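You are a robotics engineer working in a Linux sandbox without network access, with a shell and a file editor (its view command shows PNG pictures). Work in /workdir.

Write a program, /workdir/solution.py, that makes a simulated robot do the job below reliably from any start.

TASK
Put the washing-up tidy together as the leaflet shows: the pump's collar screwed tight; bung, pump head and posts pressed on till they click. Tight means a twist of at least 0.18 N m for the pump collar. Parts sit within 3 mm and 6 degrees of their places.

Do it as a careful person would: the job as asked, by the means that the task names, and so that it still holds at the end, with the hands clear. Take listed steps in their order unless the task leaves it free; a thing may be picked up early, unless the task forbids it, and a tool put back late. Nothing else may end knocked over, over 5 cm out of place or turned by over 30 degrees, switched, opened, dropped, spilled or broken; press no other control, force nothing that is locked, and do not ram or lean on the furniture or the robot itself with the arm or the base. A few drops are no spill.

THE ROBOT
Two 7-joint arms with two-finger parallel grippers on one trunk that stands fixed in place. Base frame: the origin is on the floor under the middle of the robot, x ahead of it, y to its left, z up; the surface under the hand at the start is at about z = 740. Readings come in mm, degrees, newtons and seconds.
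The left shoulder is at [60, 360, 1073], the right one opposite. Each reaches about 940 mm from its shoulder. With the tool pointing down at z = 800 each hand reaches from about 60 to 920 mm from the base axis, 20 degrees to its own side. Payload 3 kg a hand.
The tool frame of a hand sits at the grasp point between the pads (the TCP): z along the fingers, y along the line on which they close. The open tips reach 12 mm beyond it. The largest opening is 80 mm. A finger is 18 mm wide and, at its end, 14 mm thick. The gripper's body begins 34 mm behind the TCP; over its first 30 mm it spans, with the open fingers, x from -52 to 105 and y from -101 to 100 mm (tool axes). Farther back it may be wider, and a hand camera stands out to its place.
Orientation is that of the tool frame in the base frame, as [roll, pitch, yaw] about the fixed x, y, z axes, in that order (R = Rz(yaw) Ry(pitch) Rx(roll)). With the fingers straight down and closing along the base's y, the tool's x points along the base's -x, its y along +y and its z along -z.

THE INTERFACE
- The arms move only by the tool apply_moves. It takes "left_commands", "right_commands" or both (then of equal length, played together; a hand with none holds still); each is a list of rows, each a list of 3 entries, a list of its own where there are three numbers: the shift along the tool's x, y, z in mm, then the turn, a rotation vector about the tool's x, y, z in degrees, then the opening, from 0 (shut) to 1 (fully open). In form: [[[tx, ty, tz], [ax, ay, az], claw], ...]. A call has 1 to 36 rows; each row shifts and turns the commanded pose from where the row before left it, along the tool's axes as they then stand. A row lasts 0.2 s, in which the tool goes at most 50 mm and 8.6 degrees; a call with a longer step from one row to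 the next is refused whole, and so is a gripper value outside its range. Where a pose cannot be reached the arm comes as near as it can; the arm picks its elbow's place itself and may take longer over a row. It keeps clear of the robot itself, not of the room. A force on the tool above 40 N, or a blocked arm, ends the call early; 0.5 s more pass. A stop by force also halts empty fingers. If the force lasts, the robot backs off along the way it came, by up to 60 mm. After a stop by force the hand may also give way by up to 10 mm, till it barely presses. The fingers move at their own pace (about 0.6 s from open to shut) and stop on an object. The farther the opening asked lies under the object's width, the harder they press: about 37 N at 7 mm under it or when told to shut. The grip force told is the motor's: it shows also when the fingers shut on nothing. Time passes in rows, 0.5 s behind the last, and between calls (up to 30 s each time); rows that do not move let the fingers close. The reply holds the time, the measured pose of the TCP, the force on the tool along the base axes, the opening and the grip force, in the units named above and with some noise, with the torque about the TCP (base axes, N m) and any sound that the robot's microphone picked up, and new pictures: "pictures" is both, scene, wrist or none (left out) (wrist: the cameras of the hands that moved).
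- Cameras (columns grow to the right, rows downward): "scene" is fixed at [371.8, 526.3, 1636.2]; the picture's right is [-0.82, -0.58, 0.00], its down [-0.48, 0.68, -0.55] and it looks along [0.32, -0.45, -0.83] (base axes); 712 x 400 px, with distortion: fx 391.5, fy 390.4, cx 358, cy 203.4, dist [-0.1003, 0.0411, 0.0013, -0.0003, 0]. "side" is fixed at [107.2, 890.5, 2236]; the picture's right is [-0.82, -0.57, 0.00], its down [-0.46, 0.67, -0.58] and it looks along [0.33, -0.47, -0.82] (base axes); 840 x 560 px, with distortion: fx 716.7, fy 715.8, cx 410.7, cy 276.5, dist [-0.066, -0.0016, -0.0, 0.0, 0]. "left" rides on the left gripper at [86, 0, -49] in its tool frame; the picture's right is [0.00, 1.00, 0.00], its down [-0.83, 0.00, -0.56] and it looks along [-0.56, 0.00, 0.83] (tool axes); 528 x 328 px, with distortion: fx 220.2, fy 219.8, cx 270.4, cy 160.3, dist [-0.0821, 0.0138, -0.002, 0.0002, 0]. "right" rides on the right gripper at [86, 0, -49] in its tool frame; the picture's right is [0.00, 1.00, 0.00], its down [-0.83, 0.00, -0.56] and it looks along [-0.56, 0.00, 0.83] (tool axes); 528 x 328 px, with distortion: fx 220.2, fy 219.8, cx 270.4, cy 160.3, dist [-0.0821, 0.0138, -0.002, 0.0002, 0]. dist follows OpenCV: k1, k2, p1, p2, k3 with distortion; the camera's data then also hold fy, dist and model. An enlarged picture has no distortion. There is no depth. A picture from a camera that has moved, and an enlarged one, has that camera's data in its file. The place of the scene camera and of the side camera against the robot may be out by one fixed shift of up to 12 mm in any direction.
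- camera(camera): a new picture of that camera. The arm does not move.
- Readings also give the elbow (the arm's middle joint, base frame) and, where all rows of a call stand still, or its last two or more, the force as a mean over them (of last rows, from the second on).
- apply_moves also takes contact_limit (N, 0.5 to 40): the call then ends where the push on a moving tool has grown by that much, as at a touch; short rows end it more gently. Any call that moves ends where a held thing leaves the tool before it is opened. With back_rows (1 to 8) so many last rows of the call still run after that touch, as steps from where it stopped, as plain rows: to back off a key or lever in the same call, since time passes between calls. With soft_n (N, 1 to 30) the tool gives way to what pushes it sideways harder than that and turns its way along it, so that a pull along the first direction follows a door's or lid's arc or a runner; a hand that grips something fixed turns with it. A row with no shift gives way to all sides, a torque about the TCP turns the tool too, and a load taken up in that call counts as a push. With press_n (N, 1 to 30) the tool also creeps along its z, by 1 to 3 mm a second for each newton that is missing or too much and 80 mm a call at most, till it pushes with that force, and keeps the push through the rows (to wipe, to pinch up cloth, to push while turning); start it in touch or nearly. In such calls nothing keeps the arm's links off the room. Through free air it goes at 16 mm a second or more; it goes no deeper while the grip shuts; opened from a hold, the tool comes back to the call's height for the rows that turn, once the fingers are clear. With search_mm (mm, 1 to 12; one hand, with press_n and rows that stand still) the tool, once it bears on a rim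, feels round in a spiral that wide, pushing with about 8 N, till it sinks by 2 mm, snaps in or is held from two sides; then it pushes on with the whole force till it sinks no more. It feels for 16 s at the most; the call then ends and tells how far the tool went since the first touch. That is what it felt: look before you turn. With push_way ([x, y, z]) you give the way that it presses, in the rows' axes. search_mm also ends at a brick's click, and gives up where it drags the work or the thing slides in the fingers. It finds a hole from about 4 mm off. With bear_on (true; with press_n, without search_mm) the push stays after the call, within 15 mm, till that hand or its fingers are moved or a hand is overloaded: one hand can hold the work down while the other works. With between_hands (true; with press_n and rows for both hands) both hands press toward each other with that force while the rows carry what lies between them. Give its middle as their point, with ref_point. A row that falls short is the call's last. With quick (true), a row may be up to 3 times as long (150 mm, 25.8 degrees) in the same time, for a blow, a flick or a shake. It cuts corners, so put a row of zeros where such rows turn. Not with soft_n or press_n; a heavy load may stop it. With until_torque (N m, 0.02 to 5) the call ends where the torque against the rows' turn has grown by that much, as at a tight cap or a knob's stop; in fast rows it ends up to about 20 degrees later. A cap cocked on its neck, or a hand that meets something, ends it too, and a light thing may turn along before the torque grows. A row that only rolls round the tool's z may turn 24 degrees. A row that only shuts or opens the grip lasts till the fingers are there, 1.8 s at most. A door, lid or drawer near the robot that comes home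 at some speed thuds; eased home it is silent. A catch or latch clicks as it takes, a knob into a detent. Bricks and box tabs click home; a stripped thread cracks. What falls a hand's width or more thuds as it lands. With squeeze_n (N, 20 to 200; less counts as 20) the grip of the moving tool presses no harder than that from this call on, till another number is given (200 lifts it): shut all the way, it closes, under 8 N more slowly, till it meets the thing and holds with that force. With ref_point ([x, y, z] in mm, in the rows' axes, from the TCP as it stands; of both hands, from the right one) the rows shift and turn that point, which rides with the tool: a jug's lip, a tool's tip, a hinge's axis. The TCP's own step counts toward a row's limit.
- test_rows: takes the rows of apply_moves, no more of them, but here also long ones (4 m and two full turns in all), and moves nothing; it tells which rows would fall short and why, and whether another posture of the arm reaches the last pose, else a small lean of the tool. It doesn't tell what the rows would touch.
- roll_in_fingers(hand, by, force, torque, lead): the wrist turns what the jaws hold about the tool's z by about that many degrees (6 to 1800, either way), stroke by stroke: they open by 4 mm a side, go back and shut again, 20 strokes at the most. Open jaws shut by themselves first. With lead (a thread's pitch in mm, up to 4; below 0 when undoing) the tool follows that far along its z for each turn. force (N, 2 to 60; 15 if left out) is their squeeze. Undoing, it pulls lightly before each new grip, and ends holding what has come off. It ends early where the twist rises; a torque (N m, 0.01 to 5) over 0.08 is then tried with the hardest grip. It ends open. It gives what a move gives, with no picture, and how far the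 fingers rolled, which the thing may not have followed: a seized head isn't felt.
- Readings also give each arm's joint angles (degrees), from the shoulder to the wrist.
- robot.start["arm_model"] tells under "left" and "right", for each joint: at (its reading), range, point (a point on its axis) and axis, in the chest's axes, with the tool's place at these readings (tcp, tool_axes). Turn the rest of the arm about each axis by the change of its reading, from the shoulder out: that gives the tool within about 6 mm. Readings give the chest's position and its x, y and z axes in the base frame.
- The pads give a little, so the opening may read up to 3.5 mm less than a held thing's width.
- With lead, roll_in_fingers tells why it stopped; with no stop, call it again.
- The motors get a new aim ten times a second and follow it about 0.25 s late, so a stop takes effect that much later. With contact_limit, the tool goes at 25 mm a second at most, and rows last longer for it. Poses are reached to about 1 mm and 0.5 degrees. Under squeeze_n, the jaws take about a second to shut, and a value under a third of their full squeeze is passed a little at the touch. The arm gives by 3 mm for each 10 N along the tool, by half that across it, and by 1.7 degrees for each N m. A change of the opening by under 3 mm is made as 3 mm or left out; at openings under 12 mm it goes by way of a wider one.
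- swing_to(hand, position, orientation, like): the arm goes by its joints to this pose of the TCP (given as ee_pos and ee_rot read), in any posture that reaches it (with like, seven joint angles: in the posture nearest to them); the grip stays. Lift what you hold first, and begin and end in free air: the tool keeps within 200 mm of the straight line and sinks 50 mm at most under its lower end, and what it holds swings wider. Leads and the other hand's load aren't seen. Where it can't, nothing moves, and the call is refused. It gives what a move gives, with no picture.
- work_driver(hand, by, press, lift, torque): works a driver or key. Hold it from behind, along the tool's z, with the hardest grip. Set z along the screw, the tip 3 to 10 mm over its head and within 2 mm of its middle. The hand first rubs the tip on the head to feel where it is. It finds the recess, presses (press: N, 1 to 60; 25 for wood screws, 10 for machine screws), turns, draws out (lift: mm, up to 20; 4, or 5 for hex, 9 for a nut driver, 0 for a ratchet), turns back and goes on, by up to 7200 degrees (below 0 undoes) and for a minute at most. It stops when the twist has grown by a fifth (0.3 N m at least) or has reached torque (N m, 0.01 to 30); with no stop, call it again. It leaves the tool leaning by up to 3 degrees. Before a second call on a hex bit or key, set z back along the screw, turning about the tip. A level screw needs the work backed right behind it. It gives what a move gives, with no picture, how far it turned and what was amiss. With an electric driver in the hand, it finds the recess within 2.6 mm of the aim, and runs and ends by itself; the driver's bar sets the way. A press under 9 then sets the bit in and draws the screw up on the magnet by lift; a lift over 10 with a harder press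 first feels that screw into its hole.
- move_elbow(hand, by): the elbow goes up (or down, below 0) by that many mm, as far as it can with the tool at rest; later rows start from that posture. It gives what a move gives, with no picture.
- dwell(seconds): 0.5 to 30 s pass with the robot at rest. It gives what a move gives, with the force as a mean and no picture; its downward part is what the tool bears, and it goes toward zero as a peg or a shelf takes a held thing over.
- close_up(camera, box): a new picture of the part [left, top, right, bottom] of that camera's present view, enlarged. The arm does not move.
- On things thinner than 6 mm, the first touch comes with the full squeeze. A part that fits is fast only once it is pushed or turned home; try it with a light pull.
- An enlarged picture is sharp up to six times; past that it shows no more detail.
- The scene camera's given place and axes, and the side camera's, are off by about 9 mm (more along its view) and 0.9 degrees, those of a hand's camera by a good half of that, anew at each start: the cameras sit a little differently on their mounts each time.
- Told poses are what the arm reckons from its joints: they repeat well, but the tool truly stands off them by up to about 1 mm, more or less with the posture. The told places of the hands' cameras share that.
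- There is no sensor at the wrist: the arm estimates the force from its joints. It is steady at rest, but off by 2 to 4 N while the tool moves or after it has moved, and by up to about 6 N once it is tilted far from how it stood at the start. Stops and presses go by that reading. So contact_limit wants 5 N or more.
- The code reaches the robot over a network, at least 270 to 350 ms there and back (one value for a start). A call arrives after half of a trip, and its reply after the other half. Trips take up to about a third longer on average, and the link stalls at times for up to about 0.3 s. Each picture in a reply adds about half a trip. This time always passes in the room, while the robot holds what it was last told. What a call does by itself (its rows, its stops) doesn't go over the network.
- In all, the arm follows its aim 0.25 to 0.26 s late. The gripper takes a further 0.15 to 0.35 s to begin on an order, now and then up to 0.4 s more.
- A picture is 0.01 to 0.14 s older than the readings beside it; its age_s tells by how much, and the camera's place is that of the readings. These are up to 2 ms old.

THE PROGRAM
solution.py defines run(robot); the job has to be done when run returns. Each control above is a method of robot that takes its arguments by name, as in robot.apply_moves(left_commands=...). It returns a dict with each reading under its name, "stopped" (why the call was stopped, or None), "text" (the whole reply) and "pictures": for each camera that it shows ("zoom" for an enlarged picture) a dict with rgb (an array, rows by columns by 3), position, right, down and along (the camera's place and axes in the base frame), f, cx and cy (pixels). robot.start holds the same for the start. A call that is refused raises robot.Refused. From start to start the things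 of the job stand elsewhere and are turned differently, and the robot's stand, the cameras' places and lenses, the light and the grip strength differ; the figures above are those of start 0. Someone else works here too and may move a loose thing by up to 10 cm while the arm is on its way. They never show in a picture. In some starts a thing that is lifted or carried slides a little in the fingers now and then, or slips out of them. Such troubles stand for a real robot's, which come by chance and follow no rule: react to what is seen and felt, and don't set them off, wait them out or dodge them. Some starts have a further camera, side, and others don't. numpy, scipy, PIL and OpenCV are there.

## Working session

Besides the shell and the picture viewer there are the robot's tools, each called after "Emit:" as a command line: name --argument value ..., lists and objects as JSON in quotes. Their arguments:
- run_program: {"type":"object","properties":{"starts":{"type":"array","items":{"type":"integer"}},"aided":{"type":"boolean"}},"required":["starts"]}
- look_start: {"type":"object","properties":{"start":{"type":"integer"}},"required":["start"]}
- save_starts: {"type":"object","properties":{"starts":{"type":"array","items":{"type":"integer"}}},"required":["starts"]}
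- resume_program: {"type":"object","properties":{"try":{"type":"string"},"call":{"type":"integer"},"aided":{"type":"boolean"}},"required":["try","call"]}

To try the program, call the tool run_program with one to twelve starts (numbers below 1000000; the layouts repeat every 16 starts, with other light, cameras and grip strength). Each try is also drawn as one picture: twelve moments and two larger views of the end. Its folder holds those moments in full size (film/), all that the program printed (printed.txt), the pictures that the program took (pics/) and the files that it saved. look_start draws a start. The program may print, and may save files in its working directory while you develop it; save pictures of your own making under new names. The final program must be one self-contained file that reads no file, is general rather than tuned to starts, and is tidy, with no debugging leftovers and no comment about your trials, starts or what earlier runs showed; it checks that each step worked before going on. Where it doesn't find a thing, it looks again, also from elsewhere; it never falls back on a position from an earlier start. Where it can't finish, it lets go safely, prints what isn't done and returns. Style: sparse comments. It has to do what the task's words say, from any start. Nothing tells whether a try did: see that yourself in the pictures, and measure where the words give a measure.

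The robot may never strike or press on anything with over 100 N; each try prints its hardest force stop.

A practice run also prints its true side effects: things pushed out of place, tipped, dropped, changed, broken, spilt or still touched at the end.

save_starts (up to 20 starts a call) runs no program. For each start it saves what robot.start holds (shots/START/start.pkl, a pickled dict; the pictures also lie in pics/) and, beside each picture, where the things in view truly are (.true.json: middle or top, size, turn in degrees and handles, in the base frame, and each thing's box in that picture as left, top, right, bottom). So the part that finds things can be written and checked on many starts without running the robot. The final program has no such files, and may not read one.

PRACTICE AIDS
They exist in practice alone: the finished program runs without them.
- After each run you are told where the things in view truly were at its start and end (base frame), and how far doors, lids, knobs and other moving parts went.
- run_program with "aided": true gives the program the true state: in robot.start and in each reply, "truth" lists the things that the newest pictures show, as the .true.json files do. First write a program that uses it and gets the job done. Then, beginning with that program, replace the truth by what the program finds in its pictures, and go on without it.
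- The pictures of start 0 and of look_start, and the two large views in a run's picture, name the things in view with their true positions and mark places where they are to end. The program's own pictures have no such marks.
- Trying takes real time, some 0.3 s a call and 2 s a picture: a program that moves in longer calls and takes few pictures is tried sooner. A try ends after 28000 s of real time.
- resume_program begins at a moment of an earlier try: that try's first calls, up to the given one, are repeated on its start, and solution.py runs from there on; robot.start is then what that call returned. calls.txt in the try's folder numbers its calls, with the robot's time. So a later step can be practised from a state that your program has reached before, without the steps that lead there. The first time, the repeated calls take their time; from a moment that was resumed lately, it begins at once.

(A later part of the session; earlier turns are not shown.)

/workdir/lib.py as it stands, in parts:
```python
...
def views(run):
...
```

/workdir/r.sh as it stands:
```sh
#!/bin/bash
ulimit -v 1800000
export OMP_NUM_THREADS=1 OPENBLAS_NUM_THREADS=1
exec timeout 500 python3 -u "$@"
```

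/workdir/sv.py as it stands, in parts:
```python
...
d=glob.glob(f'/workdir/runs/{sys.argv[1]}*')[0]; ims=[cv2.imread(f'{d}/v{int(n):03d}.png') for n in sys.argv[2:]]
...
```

```bash
cd /workdir && awk '/fit_part 6/{f=1} f' runs/051_start212/log.txt | cut -c1-230 | head -130
```

```text
 398  825 fit_part 6
 398  825   fetch divider
 398  825     fitting = (Move(18.1 right w62 <616.4 -174.5 801.0 t39.0 y-88.8> -> <505.3 170.7 753.0 t0.0 y-0.6>) True)  [2s]
 398  825     pick divider<616.6 -185.0 745.0 t0.0 y-88.8> Move(18.1 right w62 <616.4 -174.5 801.0 t39.0 y-88.8> -> <505.3 170.7 753.0 t0.0 y-0.6>)
 401  834         refit divider 0.78/0.91 moved [-0.6 -1.6  0.  -0.  -0.  -0.6]
 401  834       sight = True divider<615.0 -184.4 745.0 t0.0 y-89.4> truth-est [1.  0.4 0.6] tilt 0 dyaw -0.6 
 403  839       ~ apply 9 [ 614.7 -156.9  822.4] F [-0.1, 0.3, 0.4] T 0.01 w 75.8   
 408  845       ~ apply 9 [ 615.4 -173.3  800.5] F [0.4, -0.5, 1.2] T -0.07 w 75.8   
 410  850     pick = None w 61.5 j [ 46  40 -21 104 -25  60 -46] 
 410  850   fetch = right  [3s]
 410  850   bring right (<505.3 170.7 753.0 t0.0 y179.4>) 48
 412  858   bring = <505.3 170.7 753.0 t0.0 y-0.6>  
 413  858   inspect = v80 divider<504.4 171.3 800.8 t0.2 y-0.4> held [-0.5 -0.2 -0.  -0.1 -0.   0.1] m 0.93 truth-est [0.7 0.8 0.8] tilt 0 dyaw -0.6 
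 415  865   ~ apply 8 [487.7 171.7 808.9] F [-1.1, -1.6, 3.6] T 0.37 w 61.5   
 415  865   PUT BESIDE 1 <494.6 171.5 752.7 t4.0 y-0.3>
 417  870   secure 6
 426  889     height = None divider<505.3 170.7 753.0 t0.0 y-0.6> m 0.04 truth-est [-9.3  2.3 -8.4] tilt 46 dyaw -0.4 
 426  889     seek base<530.2 158.4 740.0 t0.0 y179.4>
 432  899       search = (0.94 <530.9 159.5 740.0 t0.0 y179.8>) base [3s]
 438  916       swing [-135.4, -32.5, 109.8, 93.0, 31.6, 76.7, -30.2] [-11.3, 15.3, 0.6, 93.9, -0.1, 70.6, -10.6]
 438  916       ~ swing  [ 690.3  479.7 1100.4] F [-0.1, 0.0, 0.4] T 0.15 w 79.6   
 441  921     height = None divider<505.9 171.5 753.0 t0.0 y-0.2> m 0.08 truth-est [-9.9  1.5 -8.4] tilt 46 dyaw -0.8 
 441  921     TROUBLE the divider is not seen in its place
 441  921 seek divider<505.9 171.5 753.0 t0.0 y-0.2>
 447  931   search = (0.95 <472.5 172.3 755.7 t84.3 y15.3>) divider 
 447  931 fit_part 6
 447  931   fetch divider
 447  931     fitting = (None True)  
 447  931     topple divider<472.5 172.3 755.7 t84.3 y15.3>
 447  931     topple = False  
 447  931     clear_round divider<472.5 172.3 755.7 t84.3 y15.3> (<505.9 171.5 753.0 t0.0 y179.8>)
 447  931       fitting = (None True)  
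 447  931     clear_round = False  
 447  931     shove divider<472.5 172.3 755.7 t84.3 y15.3>
 452  967         refit divider 0.28/0.24 moved [-1.9 -5.6  2.2  0.5  3.1 -1.6]
 452  967         refit divider 0.26/0.25 moved [-0.9 -5.4  1.8  0.3  3.8 -2.6]
 452  967         refit divider 0.14/0.26 moved [-2.2 -4.2  2.2  1.1 -2.1 -7.5]
 452  967       sight = False divider<472.5 172.3 755.7 t84.3 y15.3> truth-est [-7.8  0.7 17.2] tilt 46 dyaw -16.3 
 458  974       ~ apply 6 [503.5 172.3 810.9] F [-0.4, 0.3, 1.7] T 0.18 w 0.0   stopped in row 3 (right hand): the force on the tool changed by as muc
 459  975       ~ apply 25 [504.1 171.9 811.1] F [-1.5, -0.9, 4.3] T 0.23 w 0.0   
 460  982       ~ apply 18 [402. 133. 811.] F [0.6, 0.2, -1.3] T 0.03 w 0.0   
 461  984     shove = True  [21s]
 461  984 fit_part = False  [22s]
 461  984 seek divider<472.5 172.3 755.7 t84.3 y15.3>
 469 1001   search = (0.96 <472.7 171.3 755.9 t86.9 y29.4>) divider 
 469 1001 fit_part 6
 469 1001   fetch divider
 469 1001     fitting = (None True)  
 469 1001     topple divider<472.7 171.3 755.9 t86.9 y29.4>
 469 1001     topple = False  
 469 1001     clear_round divider<472.7 171.3 755.9 t86.9 y29.4> (<505.9 171.5 753.0 t0.0 y179.8>)
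 469 1001       fitting = (None True)  
 469 1001     clear_round = False  
 469 1001     shove divider<472.7 171.3 755.9 t86.9 y29.4>
 472 1041       ~ apply  [505.6 171.2 817.5] F [-2.8, 0.5, 4.4] T 0.0 w 0.0   stopped in row 2 (left hand): the force on the tool passed its limit a
 472 1041       TROUBLE the left arm was stopped: stopped in row 2 (left hand): the force on the tool passed its limit at 52 N (the readings are from after the stop); the commanded pose is now the measured one
 472 1041 fit_part 6
 472 1041   fetch divider
 472 1041     fitting = (None True)  
 472 1041     topple divider<472.7 171.3 755.9 t86.9 y29.4>
 472 1041     topple = False  
 472 1041     clear_round divider<472.7 171.3 755.9 t86.9 y29.4> (<505.9 171.5 753.0 t0.0 y179.8>)
 472 1041       fitting = (None True)  
 472 1041     clear_round = False  
 472 1041     shove divider<472.7 171.3 755.9 t86.9 y29.4>
 472 1041     shove = False  [12s]
 472 1041     TROUBLE the divider lies where neither hand can take it
 472 1041 seek divider<472.7 171.3 755.9 t86.9 y29.4>
 478 1066   search = (0.94 <529.2 172.3 754.7 t17.9 y179.4>) divider [3s]
 478 1066 fit_part 6
 478 1066   fetch divider
 478 1066     fitting = (Move(3.0 left w62 <512.4 170.3 807.1 t8.1 y179.8> -> <505.9 171.5 753.0 t0.0 y179.8>) True)  
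 478 1066     pick divider<529.2 172.3 754.7 t17.9 y179.4> Move(3.0 left w62 <512.4 170.3 807.1 t8.1 y179.8> -> <505.9 171.5 753.0 t0.0 y179.8>)
 481 1073         refit divider 0.22/0.81 moved [ 5.5 -1.6  1.6 -2.2  1.  -1.2]
 481 1073         refit divider 0.28/0.91 moved [-10.3   3.   -2.7   5.4  16.6  -1.6]
 481 1073         refit divider 0.06/0.89 moved [-11.2  -4.5   0.1  -7.6  19.8   2.2]
 481 1073       sight = False divider<529.2 172.3 754.7 t17.9 y179.4> truth-est [-22.6   0.8  -8.6] tilt 46 dyaw -0.4 
 481 1073       seek divider<529.2 172.3 754.7 t17.9 y179.4>
 487 1084         search = (0.93 <472.5 172.1 757.7 t88.3 y59.1>) divider [2s]
 487 1084       TROUBLE the divider was not where it had been seen
 487 1084 fit_part 6
 487 1084   fetch divider
 487 1084     fitting = (None True)  
 487 1084     topple divider<472.5 172.1 757.7 t88.3 y59.1>
 487 1084     topple = False  
 487 1084     clear_round divider<472.5 172.1 757.7 t88.3 y59.1> (<505.9 171.5 753.0 t0.0 y179.8>)
 487 1084       fitting = (None True)  
 487 1084     clear_round = False  
 487 1084     shove divider<472.5 172.1 757.7 t88.3 y59.1>
 487 1084     shove = False  [69s]
 487 1084     TROUBLE the divider lies where neither hand can take it
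 487 1084 seek divider<472.5 172.1 757.7 t88.3 y59.1>
 493 1125   search = (0.93 <472.9 172.2 756.7 t85.5 y35.9>) divider [3s]
 493 1125 fit_part 6
 493 1125   fetch divider
 493 1125     fitting = (None True)  
 493 1125     topple divider<472.9 172.2 756.7 t85.5 y35.9>
 493 1125     topple = False  
 493 1125     clear_round divider<472.9 172.2 756.7 t85.5 y35.9> (<505.9 171.5 753.0 t0.0 y179.8>)
 493 1125       fitting = (None True)  
 493 1125     clear_round = False  
 493 1125     shove divider<472.9 172.2 756.7 t85.5 y35.9>
 498 1167         refit divider 0.28/0.27 moved [ 0.4  0.4  4.2  8.1 -0.5 -0.6]
 498 1167         refit divider 0.32/0.29 moved [ 1.9  2.3  3.5  9.5 -2.2 -4.9]
 498 1167         refit divider 0.21/0.25 moved [ -7.5   0.3  -0.2   2.3   7.3 -10.1]
 498 1167       sight = True divider<472.9 172.2 756.7 t85.5 y35.9> truth-est [-7.2  2.2 16.8] tilt 47 dyaw -36.9 
 504 1174       ~ apply 6 [504.4 172.  812.4] F [-0.4, -1.7, 3.1] T 0.14 w 0.0   stopped in row 3 (right hand): the force on the tool changed by as muc
 505 1175       ~ apply 25 [503.8 171.1 812.3] F [1.2, -1.0, 4.6] T 0.18 w 0.0   
 506 1182       ~ apply 18 [392.3 169.7 808.4] F [0.8, 0.0, -0.1] T 0.03 w 0.0   
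 508 1186     shove = True  [31s]
 508 1186 fit_part = False  [33s]
 508 1186 seek divider<472.9 172.2 756.7 t85.5 y35.9>
 516 1202   search = (0.93 <472.6 172.2 756.1 t87.7 y-19.1>) divider [3s]
 516 1202 fit_part 6
 516 1202   fetch divider
 516 1202     fitting = (None True)  
 516 1202     topple divider<472.6 172.2 756.1 t87.7 y-19.1>
 516 1202     topple = False  
 516 1202     clear_round divider<472.6 172.2 756.1 t87.7 y-19.1> (<505.9 171.5 753.0 t0.0 y179.8>)
 516 1202       fitting = (None True)  
 516 1202     clear_round = False  
 516 1202     shove divider<472.6 172.2 756.1 t87.7 y-19.1>
 516 1202     shove = False  [77s]
 516 1202     TROUBLE the divider lies where neither hand can take it
 516 1202 seek divider<472.6 172.2 756.1 t87.7 y-19.1>
 522 1244   search = (0.90 <473.1 172.0 755.0 t86.3 y7.1>) divider [3s]
 522 1244 fit_part 6
 522 1244   fetch divider
 522 1244     fitting = (None True)  
 522 1244     topple divider<473.1 172.0 755.0 t86.3 y7.1>
```

```bash
cd /workdir && cat > t2.py <<'E'
from lib import *
V,L=views('051_start210'); last=None
for n,v in V.items():
    h=[t for t in v.d['truth'] if t['name']=='pump head']
    s=h and (np.round(h[0]['centre']).tolist(),h[0]['tilt'],round(h[0]['yaw']))
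    if s!=last: print(n,s,v.d['load'],v.d['at'][:3,3])
    last=s
E
./r.sh t2.py; grep -n "pick\|TROUBLE" runs/051_start210/log.txt | cut -c1-200 | head -30; cat sv.py; grep -n "sight = .*head" runs/051_start210/log.txt | head -3; ls runs/051_start210/v*.png | tr '\n' ' ' | sed 's/runs.051_start210.//g'
```

```text
1 ([611.0, 483.0, 759.0], 0, -95) None [ 529.6   99.5 1105. ]
53 ([595.0, 482.0, 755.0], 90, -72) None [610.9 505.5 999. ]
76 ([598.0, 484.0, 754.0], 76, -115) None [ 575.3  537.5 1025.6]
79 ([598.0, 485.0, 754.0], 76, -113) None [ 577.6  538.7 1026.6]
82 ([599.0, 486.0, 754.0], 76, -111) None [ 578.   541.7 1026. ]
85 ([597.0, 486.0, 754.0], 76, -102) None [ 578.8  540.2 1025.5]
88 ([594.0, 485.0, 755.0], 90, -56) None [ 577.8  542.1 1025.3]
91 ([588.0, 475.0, 755.0], 90, -54) None [ 575.3  539.1 1026.6]
94 ([589.0, 477.0, 754.0], 76, -92) None [ 568.2  531.3 1025.7]
97 ([586.0, 475.0, 755.0], 90, -45) None [ 570.   531.1 1025.7]
39:  58   71   pick base<660.5 104.1 740.0 t0.0 y143.5> Move(0.7 left w69 <687.7 98.9 775.0 t10.0 y143.5> -> <550.0 100.0 740.0 t0.0 y165.0>)
44:  72  126   pick = None w 69.1 j [19 49  5 85 -7 56 -9] 
63: 118  189       pick collar<685.5 501.8 745.0 t0.0 y7.5> Move(0.6 left w36 <685.5 501.8 763.5 t10.0 y82.5> -> <450.0 -30.0 740.0 t0.0 y-45.0>)
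68: 132  244       pick = None w 35.2 j [ -19   41    6  102    9   41 -119] 
85: 141  263       pick tube<725.9 450.6 749.0 t0.0 y-90.3> Move(8.3 left w15 <725.9 453.4 851.0 t36.0 y89.7> -> <420.2 366.6 743.5 t83.0 y-60.0>)
90: 153  313       pick = None w 13.9 j [ -29   43   16   89   26   63 -121] 
122: 180  401     pick bung<625.9 442.7 755.0 t84.0 y-174.2> Move(7.8 left w20 <624.3 455.4 762.1 t21.6 y-69.2> -> <456.4 -123.9 750.1 t83.5 y-30.0>)
127: 192  428     pick = None w 15.6 j [-18  32   6 120  38  30  63] 
139: 201  448     pick bung<455.5 -123.3 750.1 t83.6 y-19.4> Move(14.5 left w14 <447.0 -147.3 757.1 t48.4 y70.6> -> <554.6 111.1 753.5 t10.0 y-14.8>)
144: 213  466     pick = None w 12.6 j [ 55  62  12  68 -42  92 -31] 
170: 233  504     pick flask<666.4 293.3 738.3 t0.0 y66.9> Move(1.7 left w56 <666.4 293.4 810.3 t0.0 y156.9> -> <639.5 88.7 753.0 t0.0 y-14.7>)
175: 245  525     pick = None w 55.9 j [ -2  31   8 114  -7  36 -13] 
192: 258  544     pick tube<419.3 365.9 743.4 t83.0 y27.1> Move(8.7 left w15 <465.2 276.1 759.1 t38.0 y117.1> -> <640.2 88.8 767.0 t0.0 y-30.0>)
197: 270  564     pick = None w 13.8 j [ 14  26   6 131 -33  57 -16] 
214: 283  588     pick collar<451.1 -30.4 740.0 t0.1 y-44.8> Move(1.2 left w36 <451.1 -30.4 758.5 t0.1 y45.2> -> <641.0 89.9 847.0 t0.0 y-0.0>)
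219: 295  612     pick = None w 34.7 j [ 26  32  17 125 -20  26 -76] 
249: 345  782     pick head<625.2 482.7 745.0 t0.0 y-94.2> Move(0.1 left w26 <625.2 482.7 768.0 t0.0 y175.8> -> <641.4 89.9 873.0 t0.0 y165.0>)
256: 354  797       TROUBLE the head was not where it had been seen
405: 486 1102     TROUBLE the head lies where neither hand can take it
418: 492 1124     TROUBLE the head lies where neither hand can take it
431: 498 1145     TROUBLE the head lies where neither hand can take it
444: 504 1165     TROUBLE the head lies where neither hand can take it
457: 510 1185     TROUBLE the head lies where neither hand can take it
470: 516 1207     TROUBLE the head lies where neither hand can take it
483: 522 1226     TROUBLE the head lies where neither hand can take it
import sys,glob,cv2,numpy as np
d=glob.glob(f'/workdir/runs/{sys.argv[1]}*')[0]; ims=[cv2.imread(f'{d}/v{int(n):03d}.png') for n in sys.argv[2:]]
ims=[i for i in ims if i is not None]; cols=2 if len(ims)<=4 else 3
if cols==3: ims=[cv2.resize(i,None,fx=.8,fy=.8,interpolation=cv2.INTER_AREA) for i in ims]
while len(ims)%cols: ims.append(ims[0]*0)
cv2.imwrite('/workdir/v/a.png',np.vstack([np.hstack(ims[i:i+cols]) for i in range(0,len(ims),cols)]))
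253: 348  787       sight = False head<625.2 482.7 745.0 t0.0 y-94.2> truth-est [-17.2  -1.7  -4. ] tilt 90 dyaw 22.2 
267: 357  816       sight = True head<611.7 475.6 757.8 t88.2 y-79.3> truth-est [ 0.5 -1.3  0.3] tilt 90 dyaw 7.3 
284: 374  850       sight = True head<614.9 476.4 753.1 t76.1 y-118.1> truth-est [ 0.5 -0.3  0.5] tilt 76 dyaw 3.1 
v031.png v032.png v033.png v046.png v047.png v048.png v049.png v050.png v051.png v052.png v055.png v056.png v057.png v058.png v059.png v060.png v061.png v062.png v063.png v064.png v065.png v066.png v067.png v068.png v069.png v070.png v071.png v072.png v075.png v078.png v081.png v084.png v087.png v090.png v093.png v096.png 
```

```bash
cd /workdir && sed -n 56,135p runs/051_start210/log.txt | cut -c1-200; ./r.sh sv.py 051_start210 46 48 50 52 55 72 75 78 96
```

```text
 118  189 fit_part 0
 118  189   fetch bung
 118  189     fitting = (None True)  [131s]
 118  189     topple bung<627.7 475.8 754.4 t88.0 y2.1>
 118  189     topple = False  
 118  189     clear_round bung<627.7 475.8 754.4 t88.0 y2.1> (<554.6 111.1 753.5 t10.0 y165.2> <554.6 111.1 753.5 t10.0 y-179.8> <554.6 111.1 753.5 t10.0 y-164.8> <554.6 111.1 753.5 t10.0 y-149.8>)
 118  189       fitting = (Move(5.7 left w25 <627.4 462.7 762.4 t19.1 y135.9> -> <456.4 -18.9 750.1 t83.5 y-30.0>) False)  [6s]
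 118  189       pick collar<685.5 501.8 745.0 t0.0 y7.5> Move(0.6 left w36 <685.5 501.8 763.5 t10.0 y82.5> -> <450.0 -30.0 740.0 t0.0 y-45.0>)
 123  229           refit collar 0.88/0.77 moved [-1.6 -0.  -0.  -0.  -0.  -0. ]
 123  229         sight = True collar<683.9 501.6 745.0 t0.0 y7.5> truth-est [ 0.1 -0.6  0. ] tilt 0 dyaw 4.5 
 125  234         ~ apply 9 [685.1 506.4 791.7] F [-0.3, 0.5, 1.3] T -0.04 w 50.0   
 130  240         ~ apply 9 [684.1 500.7 763.3] F [0.5, -0.8, 0.6] T 0.09 w 50.0   
 132  244       pick = None w 35.2 j [ -19   41    6  102    9   41 -119] 
 132  244       set_down left (<450.0 -30.0 740.0 t0.0 y-45.0>)
 132  244         bring left (<450.0 -30.0 740.0 t0.0 y-45.0>) 32
 135  254         bring = <450.0 -30.0 740.0 t0.0 y-45.0>  
 136  254         inspect = v47 collar<451.0 -30.0 772.0 t0.4 y-44.8> held [-0.  -0.1 -0.4  0.   0.   0. ] m 0.81 truth-est [ 0.1 -0.9 -0. ] tilt 0 dyaw 4.8 
 138  259         ~ apply 6.5 [450.1 -30.5 758.3] F [1.7, -0.5, -0.2] T 0.1 w 35.2   stopped in row 10 (left hand): the force on the tool changed by as muc
 141  263           refit collar 0.88/0.58 moved [ 0.4 -0.  -0.   0.   0.  -0. ]
 141  263         sight = True collar<451.1 -30.4 740.0 t0.1 y-44.8> truth-est [-1.1 -0.6 -0. ] tilt 0 dyaw 4.8 
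 141  263     clear_round = True  [9s]
 141  263 fit_part = False  [140s]
 141  263 fit_part 0
 141  263   fetch bung
 141  263     fitting = (None True)  [108s]
 141  263     topple bung<627.7 475.8 754.4 t88.0 y2.1>
 141  263     topple = False  
 141  263     clear_round bung<627.7 475.8 754.4 t88.0 y2.1> (<554.6 111.1 753.5 t10.0 y165.2> <554.6 111.1 753.5 t10.0 y-179.8> <554.6 111.1 753.5 t10.0 y-164.8> <554.6 111.1 753.5 t10.0 y-149.8>)
 141  263       fitting = (Move(5.7 left w25 <627.4 462.7 762.4 t19.1 y135.9> -> <458.6 296.1 750.1 t83.5 y30.0>) False)  [4s]
 141  263       pick tube<725.9 450.6 749.0 t0.0 y-90.3> Move(8.3 left w15 <725.9 453.4 851.0 t36.0 y89.7> -> <420.2 366.6 743.5 t83.0 y-60.0>)
 144  298           refit tube 0.76/0.82 moved [-0.5 -1.  -0.   0.  -0.  -0. ]
 144  298         sight = True tube<725.0 451.2 749.0 t0.0 y-90.3> truth-est [ 0.1 -1.2  0. ] tilt 0 dyaw 0.3 
 146  303         ~ apply 9 [725.4 470.2 874.4] F [-1.4, 2.1, 1.1] T 0.3 w 29.2   
 151  309         ~ apply 9 [724.8 454.5 851.2] F [0.3, 0.0, 0.8] T 0.17 w 29.2   
 153  313       pick = None w 13.9 j [ -29   43   16   89   26   63 -121] 
 153  313       set_down left (<420.2 366.6 743.5 t83.0 y-60.0>)
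 153  313         bring left (<420.2 366.6 743.5 t83.0 y-60.0>) 32
 155  320         bring = <420.2 366.6 743.5 t83.0 y-60.0>  
 156  320         inspect = v50 tube<421.1 367.0 775.9 t82.9 y-60.8> held [ 0.4  0.8 -0.4  0.3 -0.  -0. ] m 0.78 truth-est [-0.7 -0.3 -0.4] tilt 83 dyaw 2.8 
 158  325         ~ apply 6.5 [470.6 278.6 760.2] F [-0.7, -0.4, 2.2] T -0.22 w 13.9   stopped in row 9 (left hand): the force on the tool changed by as much
 161  329           refit tube 0.81/0.71 moved [ 0.  -1.5 -0.   2.1 -2.1 89.7]
 161  329         sight = True tube<419.3 365.9 743.4 t83.0 y27.1> truth-est [-0.4 -0.9  0.2] tilt 82 dyaw -2.1 
 161  329     clear_round = True  [6s]
 161  329 fit_part = False  [114s]
 161  329 fit_part 0
 161  329   fetch bung
 161  329     fitting = (None True)  [112s]
 161  329     topple bung<627.7 475.8 754.4 t88.0 y2.1>
 161  329     topple = False  
 161  329     clear_round bung<627.7 475.8 754.4 t88.0 y2.1> (<554.6 111.1 753.5 t10.0 y165.2> <554.6 111.1 753.5 t10.0 y-179.8> <554.6 111.1 753.5 t10.0 y-164.8> <554.6 111.1 753.5 t10.0 y-149.8>)
 161  329       fitting = (Move(6.6 left w25 <627.4 462.7 762.4 t19.1 y135.9> -> <456.4 -123.9 750.1 t83.5 y-30.0>) False)  [4s]
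 161  329     clear_round = False  [5s]
 161  329     shove bung<627.7 475.8 754.4 t88.0 y2.1>
 165  369         refit bung 0.49/0.77 moved [-0.3 -0.1  2.1 -0.6 -0.9  0. ]
 165  369         refit bung 0.51/0.76 moved [-0.6 -0.2  2.2 -1.5 -0.2  0. ]
 165  369       sight = True bung<627.2 473.5 754.1 t89.5 y1.9> truth-est [-1.6 -7.6 -1. ] tilt 96 dyaw -4.9 
 171  380       ~ apply 6 [626.5 461.2 775.4] F [-1.1, 0.9, -0.3] T 0.31 w 0.0   stopped in row 19 (left hand): the force on the tool changed by as muc
 172  381       ~ apply 25 [626.6 461.2 775.4] F [-1.7, 0.3, 2.9] T 0.35 w 0.0   
 173  385       ~ apply 18 [560.7 437.1 774.1] F [-1.2, -0.6, -0.5] T 0.4 w 0.0   
 174  387     shove = True  
 174  387 fit_part = False  [118s]
 174  387 seek bung<627.2 473.5 754.1 t89.5 y1.9>
 180  401   search = (0.92 <625.9 442.7 755.0 t84.0 y-174.2>) bung 
 180  401 fit_part 0
 180  401   fetch bung
 180  401     fitting = (Move(7.8 left w20 <624.3 455.4 762.1 t21.6 y-69.2> -> <456.4 -123.9 750.1 t83.5 y-30.0>) False)  [5s]
 180  401     pick bung<625.9 442.7 755.0 t84.0 y-174.2> Move(7.8 left w20 <624.3 455.4 762.1 t21.6 y-69.2> -> <456.4 -123.9 750.1 t83.5 y-30.0>)
 183  413         refit bung 0.83/0.85 moved [ 0.4  0.   0.1 -0.  -0.1  0. ]
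 183  413       sight = True bung<625.5 442.8 755.0 t84.0 y-174.3> truth-est [-0.2 -0.6  0.4] tilt 96 dyaw 7.3 
 185  418       ~ apply 9 [619.9 465.4 788.7] F [-0.9, 0.6, -0.9] T 0.17 w 33.7   
 190  424       ~ apply 9 [623.6 456.1 762.8] F [-0.1, 1.0, -0.8] T 0.1 w 33.7   
 192  428     pick = None w 15.6 j [-18  32   6 120  38  30  63] 
 192  428     set_down left (<456.4 -123.9 750.1 t83.5 y-30.0>)
 192  428       bring left (<456.4 -123.9 750.1 t83.5 y-30.0>) 32
 195  440       bring = <456.4 -123.9 750.1 t83.5 y-30.0>  
 196  440       inspect = v56 bung<457.1 -123.0 781.9 t83.6 y-29.7> held [ 0.  0. -0. -0.  0.  0.] m 0.22 truth-est [-0.7 -1.8 -0.4] tilt 97 dyaw 1.7 
 198  444       ~ apply 6.5 [ 451.1 -135.   757.9] F [-1.2, 0.6, 1.6] T 0.0 w 15.6   stopped in row 8 (left hand): the force on the tool changed by as much
 201  448         refit bung 0.82/0.90 moved [-1.6  0.1  1.   0.  10.1 -1.3]
 201  448       sight = True bung<455.5 -123.3 750.1 t83.6 y-19.4> truth-est [-0.2 -0.6 -0.6] tilt 96 dyaw 6.4 
 201  448 fit_part = False  [6s]
```

View /workdir/v/a.png

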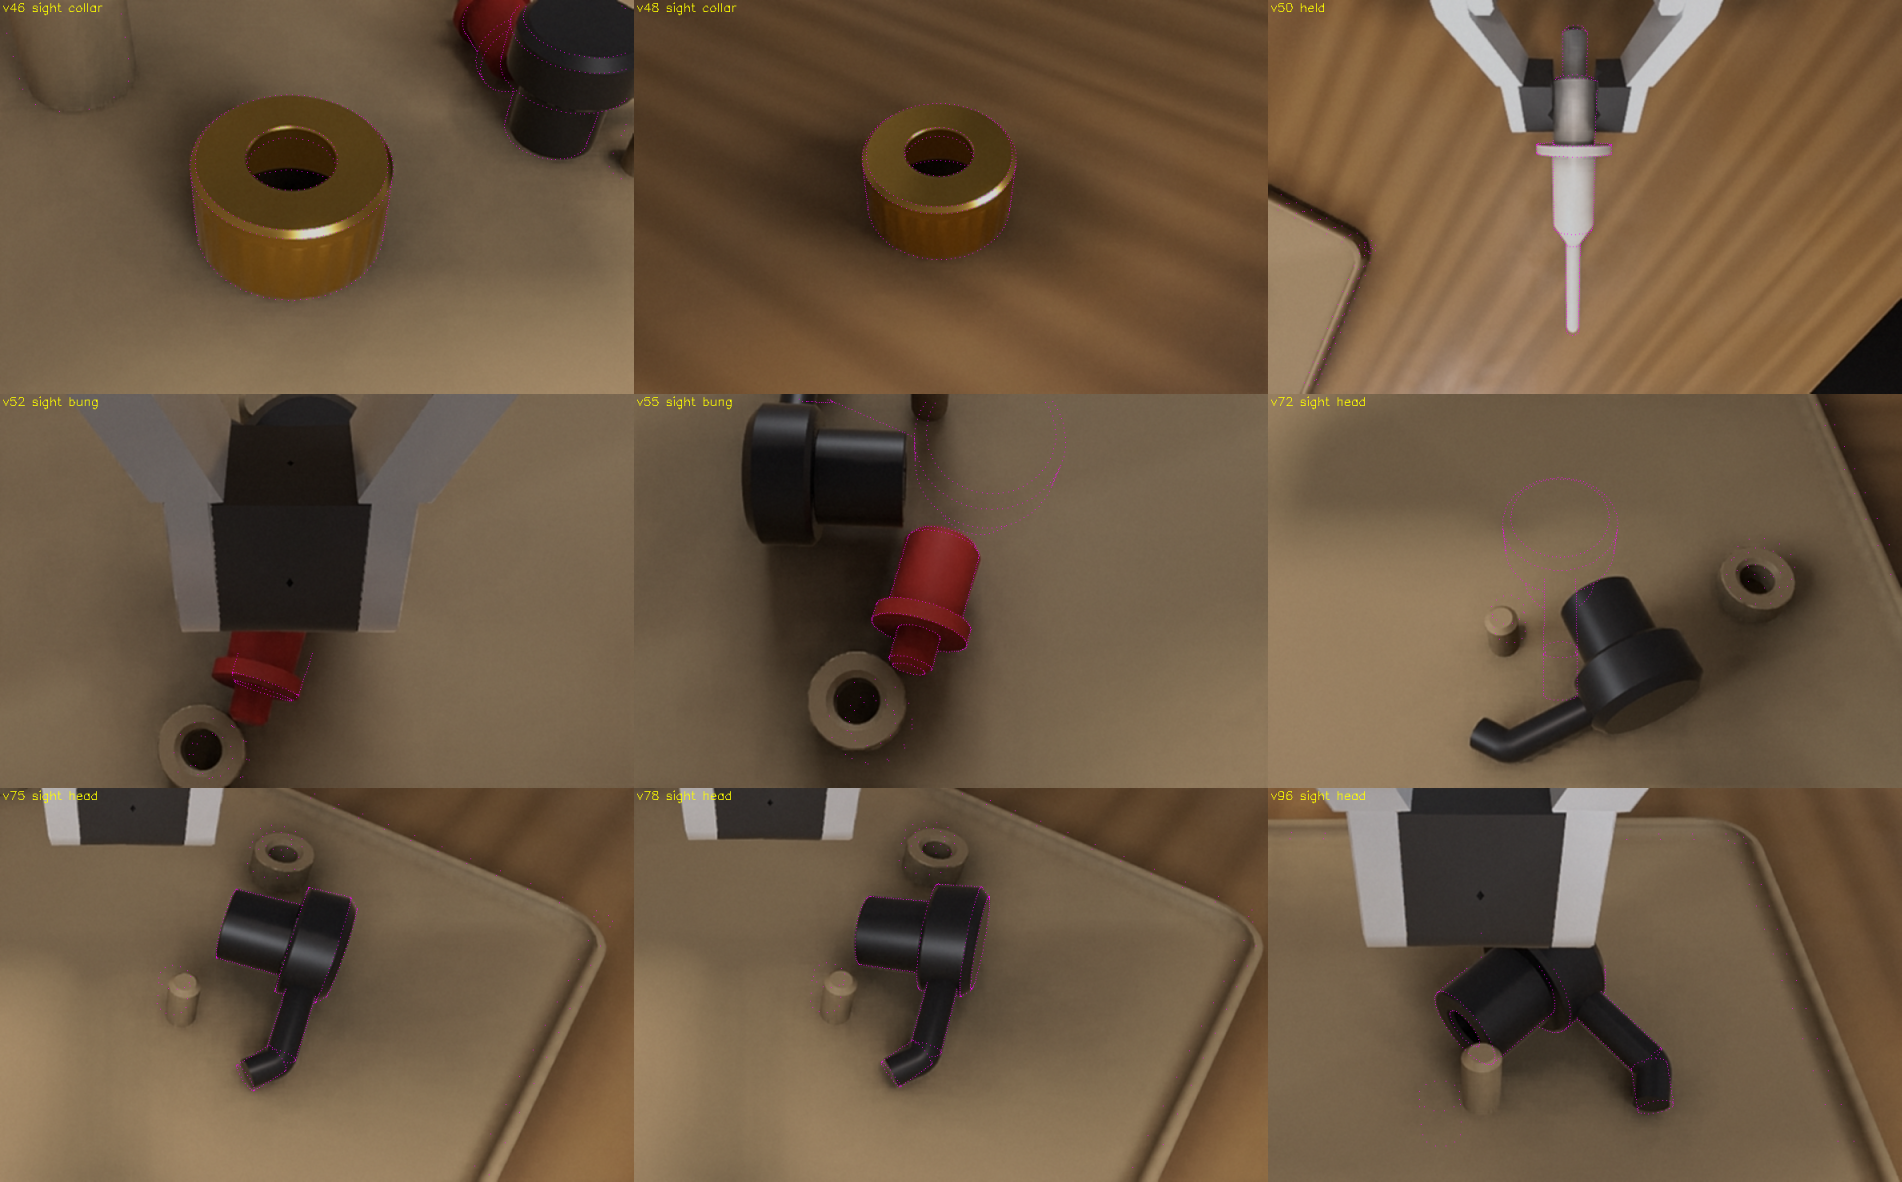

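```bash
cd /workdir && awk '/fit_part 5/{f=1} /fit_part 7/{f=0} f' runs/051_start214/log.txt | grep -v "refit\|~ apply" | cut -c1-210 | head -90
```

```text
 368  768 fit_part 5
 368  768   fetch divider
 368  768     fitting = (Move(34.7 left w62 <665.5 -227.4 801.0 t39.0 y98.8> -> <434.3 -342.1 741.9 t86.0 y60.0>) False)  [3s]
 368  768     fitting = (Move(10.9 right w62 <653.7 -158.9 800.0 t20.0 y-80.5> -> <591.8 117.9 753.0 t0.0 y-37.0>) True)  
 368  768     pick divider<653.7 -158.9 745.0 t0.0 y99.5> Move(10.9 right w62 <653.7 -158.9 800.0 t20.0 y-80.5> -> <591.8 117.9 753.0 t0.0 y-37.0>)
 371  778       sight = True divider<653.8 -159.0 745.0 t0.0 y99.1> truth-est [ 0.2 -1.   0.6] tilt 0 dyaw -0.1 
 380  794     pick = None w 61.5 j [-29  47  46 111 -20  35 -76] 
 380  794   fetch = right  [5s]
 380  794   bring right (<591.8 117.9 753.0 t0.0 y143.0>) 48
 383  807   bring = <591.8 117.9 753.0 t0.0 y-37.0>  
 384  807   inspect = v77 divider<591.6 118.3 799.6 t0.7 y-36.9> held [-0.1 -0.1 -1.1 -0.1 -0.4  0.1] m 0.83 truth-est [-0.4  0.4  2. ] tilt 0 dyaw -0.1 
 386  813   PUT BESIDE 1 <584.1 123.9 752.0 t4.1 y-36.9>
 388  818   secure 5
 389  818     height = inf divider<580.6 126.2 752.7 t15.9 y-37.0> m 0.94 truth-est [ 0.5 -0.1  1.1] tilt 16 dyaw 0.0 
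 389  818     seek base<564.6 123.4 740.0 t0.0 y143.0>
 397  834       search = (0.97 <564.1 123.2 740.0 t0.0 y142.8>) base [3s]
 400  842     height = inf divider<580.2 126.3 753.3 t16.5 y-37.8> m 0.88 truth-est [0.7 0.1 0.6] tilt 16 dyaw 0.8 
 400  842     TROUBLE the divider is not seen in its place
 400  842 fit_part 5
 400  842   fetch divider
 400  842     fitting = (Move(15.5 right w62 <665.5 -227.4 801.0 t39.0 y-81.2> -> <591.2 117.7 753.0 t0.0 y-37.2>) True)  
 400  842     fitting = (Move(16.2 right w62 <584.6 123.1 810.0 t41.5 y-37.5> -> <591.2 117.7 753.0 t0.0 y-37.2>) True)  
 400  842     pick divider<667.1 -237.8 745.0 t0.0 y-81.2> Move(15.5 right w62 <665.5 -227.4 801.0 t39.0 y-81.2> -> <591.2 117.7 753.0 t0.0 y-37.2>)
 405  855       sight = True divider<666.3 -238.7 745.0 t0.0 y-80.7> truth-est [ 0.7 -0.3  0.6] tilt 0 dyaw -0.3 
 414  871     pick = None w 61.4 j [ 13  39   9 102 -51  62 -44] 
 414  871   fetch = right  [3s]
 414  871   insert right divider
 414  871     bring right (<591.2 117.7 753.0 t0.0 y142.8>) 48
 417  881       TROUBLE the right arm fell short of its aim
 417  881 fit_part 5
 417  881   insert right divider
 417  881     bring right (<591.2 117.7 753.0 t0.0 y142.8>) 48
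 417  881       TROUBLE the divider cannot be put down as it is held
 417  881 fit_part 5
 417  881   insert right divider
 417  881     bring right (<591.2 117.7 753.0 t0.0 y142.8>) 48
 417  881       TROUBLE the divider cannot be put down as it is held
 417  881 fit_part 5
 417  881   fetch divider
 417  881     set_down right (<418.7 -15.0 741.9 t86.0 y0.0> <422.9 -30.7 741.9 t86.0 y30.0> <434.3 -42.1 741.9 t86.0 y60.0> <450.0 -46.3 741.9 t86.0 y90.0>)
 417  881       bring right (<418.7 -15.0 741.9 t86.0 y0.0> <422.9 -30.7 741.9 t86.0 y30.0> <434.3 -42.1 741.9 t86.0 y60.0> <450.0 -46.3 741.9 t86.0 y90.0>) 32
 417  881         TROUBLE the divider cannot be put down as it is held
 417  881     set_down right (<450.0 -15.0 740.0 t1.0 y-37.2> <450.0 -15.0 740.0 t1.0 y7.8> <450.0 -15.0 740.0 t1.0 y52.8> <450.0 -15.0 740.0 t1.0 y97.8>)
 417  881       bring right (<450.0 -15.0 740.0 t1.0 y-37.2> <450.0 -15.0 740.0 t1.0 y7.8> <450.0 -15.0 740.0 t1.0 y52.8> <450.0 -15.0 740.0 t1.0 y97.8>) 32
 420  892         TROUBLE the right arm fell short of its aim
 420  892 fit_part 5
 420  892   fetch divider
 420  892     set_down right (<418.7 -15.0 741.9 t86.0 y0.0> <422.9 -30.7 741.9 t86.0 y30.0> <434.3 -42.1 741.9 t86.0 y60.0> <450.0 -46.3 741.9 t86.0 y90.0>)
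 420  892       bring right (<418.7 -15.0 741.9 t86.0 y0.0> <422.9 -30.7 741.9 t86.0 y30.0> <434.3 -42.1 741.9 t86.0 y60.0> <450.0 -46.3 741.9 t86.0 y90.0>) 32
 420  892         TROUBLE the divider cannot be put down as it is held
 420  892     set_down right (<450.0 -15.0 740.4 t0.9 y-172.3> <450.0 -15.0 740.4 t0.9 y-127.3> <450.0 -15.0 740.4 t0.9 y-82.3> <450.0 -15.0 740.4 t0.9 y-37.3>)
 420  892       bring right (<450.0 -15.0 740.4 t0.9 y-172.3> <450.0 -15.0 740.4 t0.9 y-127.3> <450.0 -15.0 740.4 t0.9 y-82.3> <450.0 -15.0 740.4 t0.9 y-37.3>) 32
 422  896       bring = <450.0 -15.0 740.4 t0.9 y-127.3>  
 423  896       inspect = v83 divider<448.7 -16.2 771.6 t0.8 y-127.1> held [ 2.5  0.  -0.8  0.1 -0.1 -0.1] m 0.57 truth-est [1.1 0.5 2. ] tilt 2 dyaw 0.1 
 428  904       sight = False divider<450.2 -15.5 740.4 t0.8 y-127.2> truth-est [ 12.6  16.9 -27.8] tilt 85 dyaw 0.2 
 428  904       seek divider<450.2 -15.5 740.4 t0.8 y-127.2>
 436  919         search = (1.25 <443.4 -24.2 742.4 t86.5 y39.1>) divider 
 436  919     fitting = (Move(21.0 left w62 <592.6 116.9 806.0 t13.5 y142.3> -> <591.2 117.7 753.0 t0.0 y-37.2>) True)  
 436  919     fitting = (Move(4.0 right w62 <474.5 16.7 754.2 t1.0 y-127.4> -> <418.7 -15.0 741.9 t86.0 y0.0>) False)  
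 436  919     pick divider<580.2 126.3 753.3 t16.5 y-37.8> Move(21.0 left w62 <592.6 116.9 806.0 t13.5 y142.3> -> <591.2 117.7 753.0 t0.0 y-37.2>)
 439  928       sight = True divider<580.6 126.3 752.6 t15.9 y-37.1> truth-est [ 0.5 -0.2  1.2] tilt 16 dyaw 0.1 
 448  944     pick = None w 61.6 j [ 16  26   8 129   2  12 -16] 
 448  944   fetch = left  [5s]
 448  944   insert left divider
 448  944     bring left (<591.2 117.7 753.0 t0.0 y142.8>) 48
 450  948     bring = <591.2 117.7 753.0 t0.0 y-37.2>  
 451  948     inspect = v88 divider<590.5 118.2 800.7 t0.2 y-37.0> held [ 0.   0.2 -0.   0.   0.   0. ] m 0.86 truth-est [-0.6 -0.2  0.9] tilt 0 dyaw 0.0 
 451  948     sight = True base<564.5 123.4 740.0 t0.0 y142.9> truth-est [ 0.5 -0.4 -0.5] tilt 0 dyaw 0.1 
 459  961   insert = True  
 461  966   secure 5
 462  966     height = -0.19 divider<591.8 117.8 752.8 t0.7 y-37.2> m 0.89 truth-est [ 0.4 -0.2  0.8] tilt 0 dyaw 0.2 
 462  966 fit_part = True  [7s]
 462  966 fit_part 6
 462  966   fetch divider
 462  966     fitting = (Move(4.0 right w62 <474.5 16.7 754.2 t1.0 y-127.4> -> <418.7 -15.0 741.9 t86.0 y0.0>) False)  
 462  966     pick divider<443.4 -24.2 742.4 t86.5 y39.1> Move(4.0 right w62 <474.5 16.7 754.2 t1.0 y-127.4> -> <418.7 -15.0 741.9 t86.0 y0.0>)
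 467  976       sight = True divider<443.2 -24.5 742.3 t86.5 y39.0> truth-est [ 0.7  0.6 -0.2] tilt 85 dyaw 14.0 
 476  991     pick = None w 61.4 j [ 25  33  16 122 -22  27   5] 
 476  991     set_down right (<418.7 -15.0 741.9 t86.0 y0.0>)
 476  991       bring right (<418.7 -15.0 741.9 t86.0 y0.0>) 32
 478  995       bring = <418.7 -15.0 741.9 t86.0 y0.0>  
 479  995       inspect = v91 divider<419.2 -15.5 771.7 t84.2 y-0.9> held [ 2.   0.2  0.3 -0.  -1.7  0.1] m 0.93 truth-est [ 0.6 -0.5  1.1] tilt 85 dyaw 7.9 
 484 1003       sight = True divider<418.5 -15.1 742.0 t86.0 y-2.8> truth-est [ 1.2  0.  -0.2] tilt 85 dyaw 2.8 
 484 1003 fit_part = False  
 484 1003 fit_part 6
 484 1003   fetch divider
 484 1003     fitting = (Move(15.8 right w62 <473.6 -14.9 756.8 t28.0 y-0.0> -> <551.8 148.0 753.0 t0.0 y-37.1>) True)  
 484 1003     pick divider<418.5 -15.1 742.0 t86.0 y-2.8> Move(15.8 right w62 <473.6 -14.9 756.8 t28.0 y-0.0> -> <551.8 148.0 753.0 t0.0 y-37.1>)
 487 1012       sight = True divider<420.0 -15.0 742.0 t86.0 y-1.9> truth-est [-0.3 -0.5 -0.2] tilt 85 dyaw 1.9 
 496 1027     pick = None w 61.4 j [  -7   51   45  108  -22   60 -132] 
```

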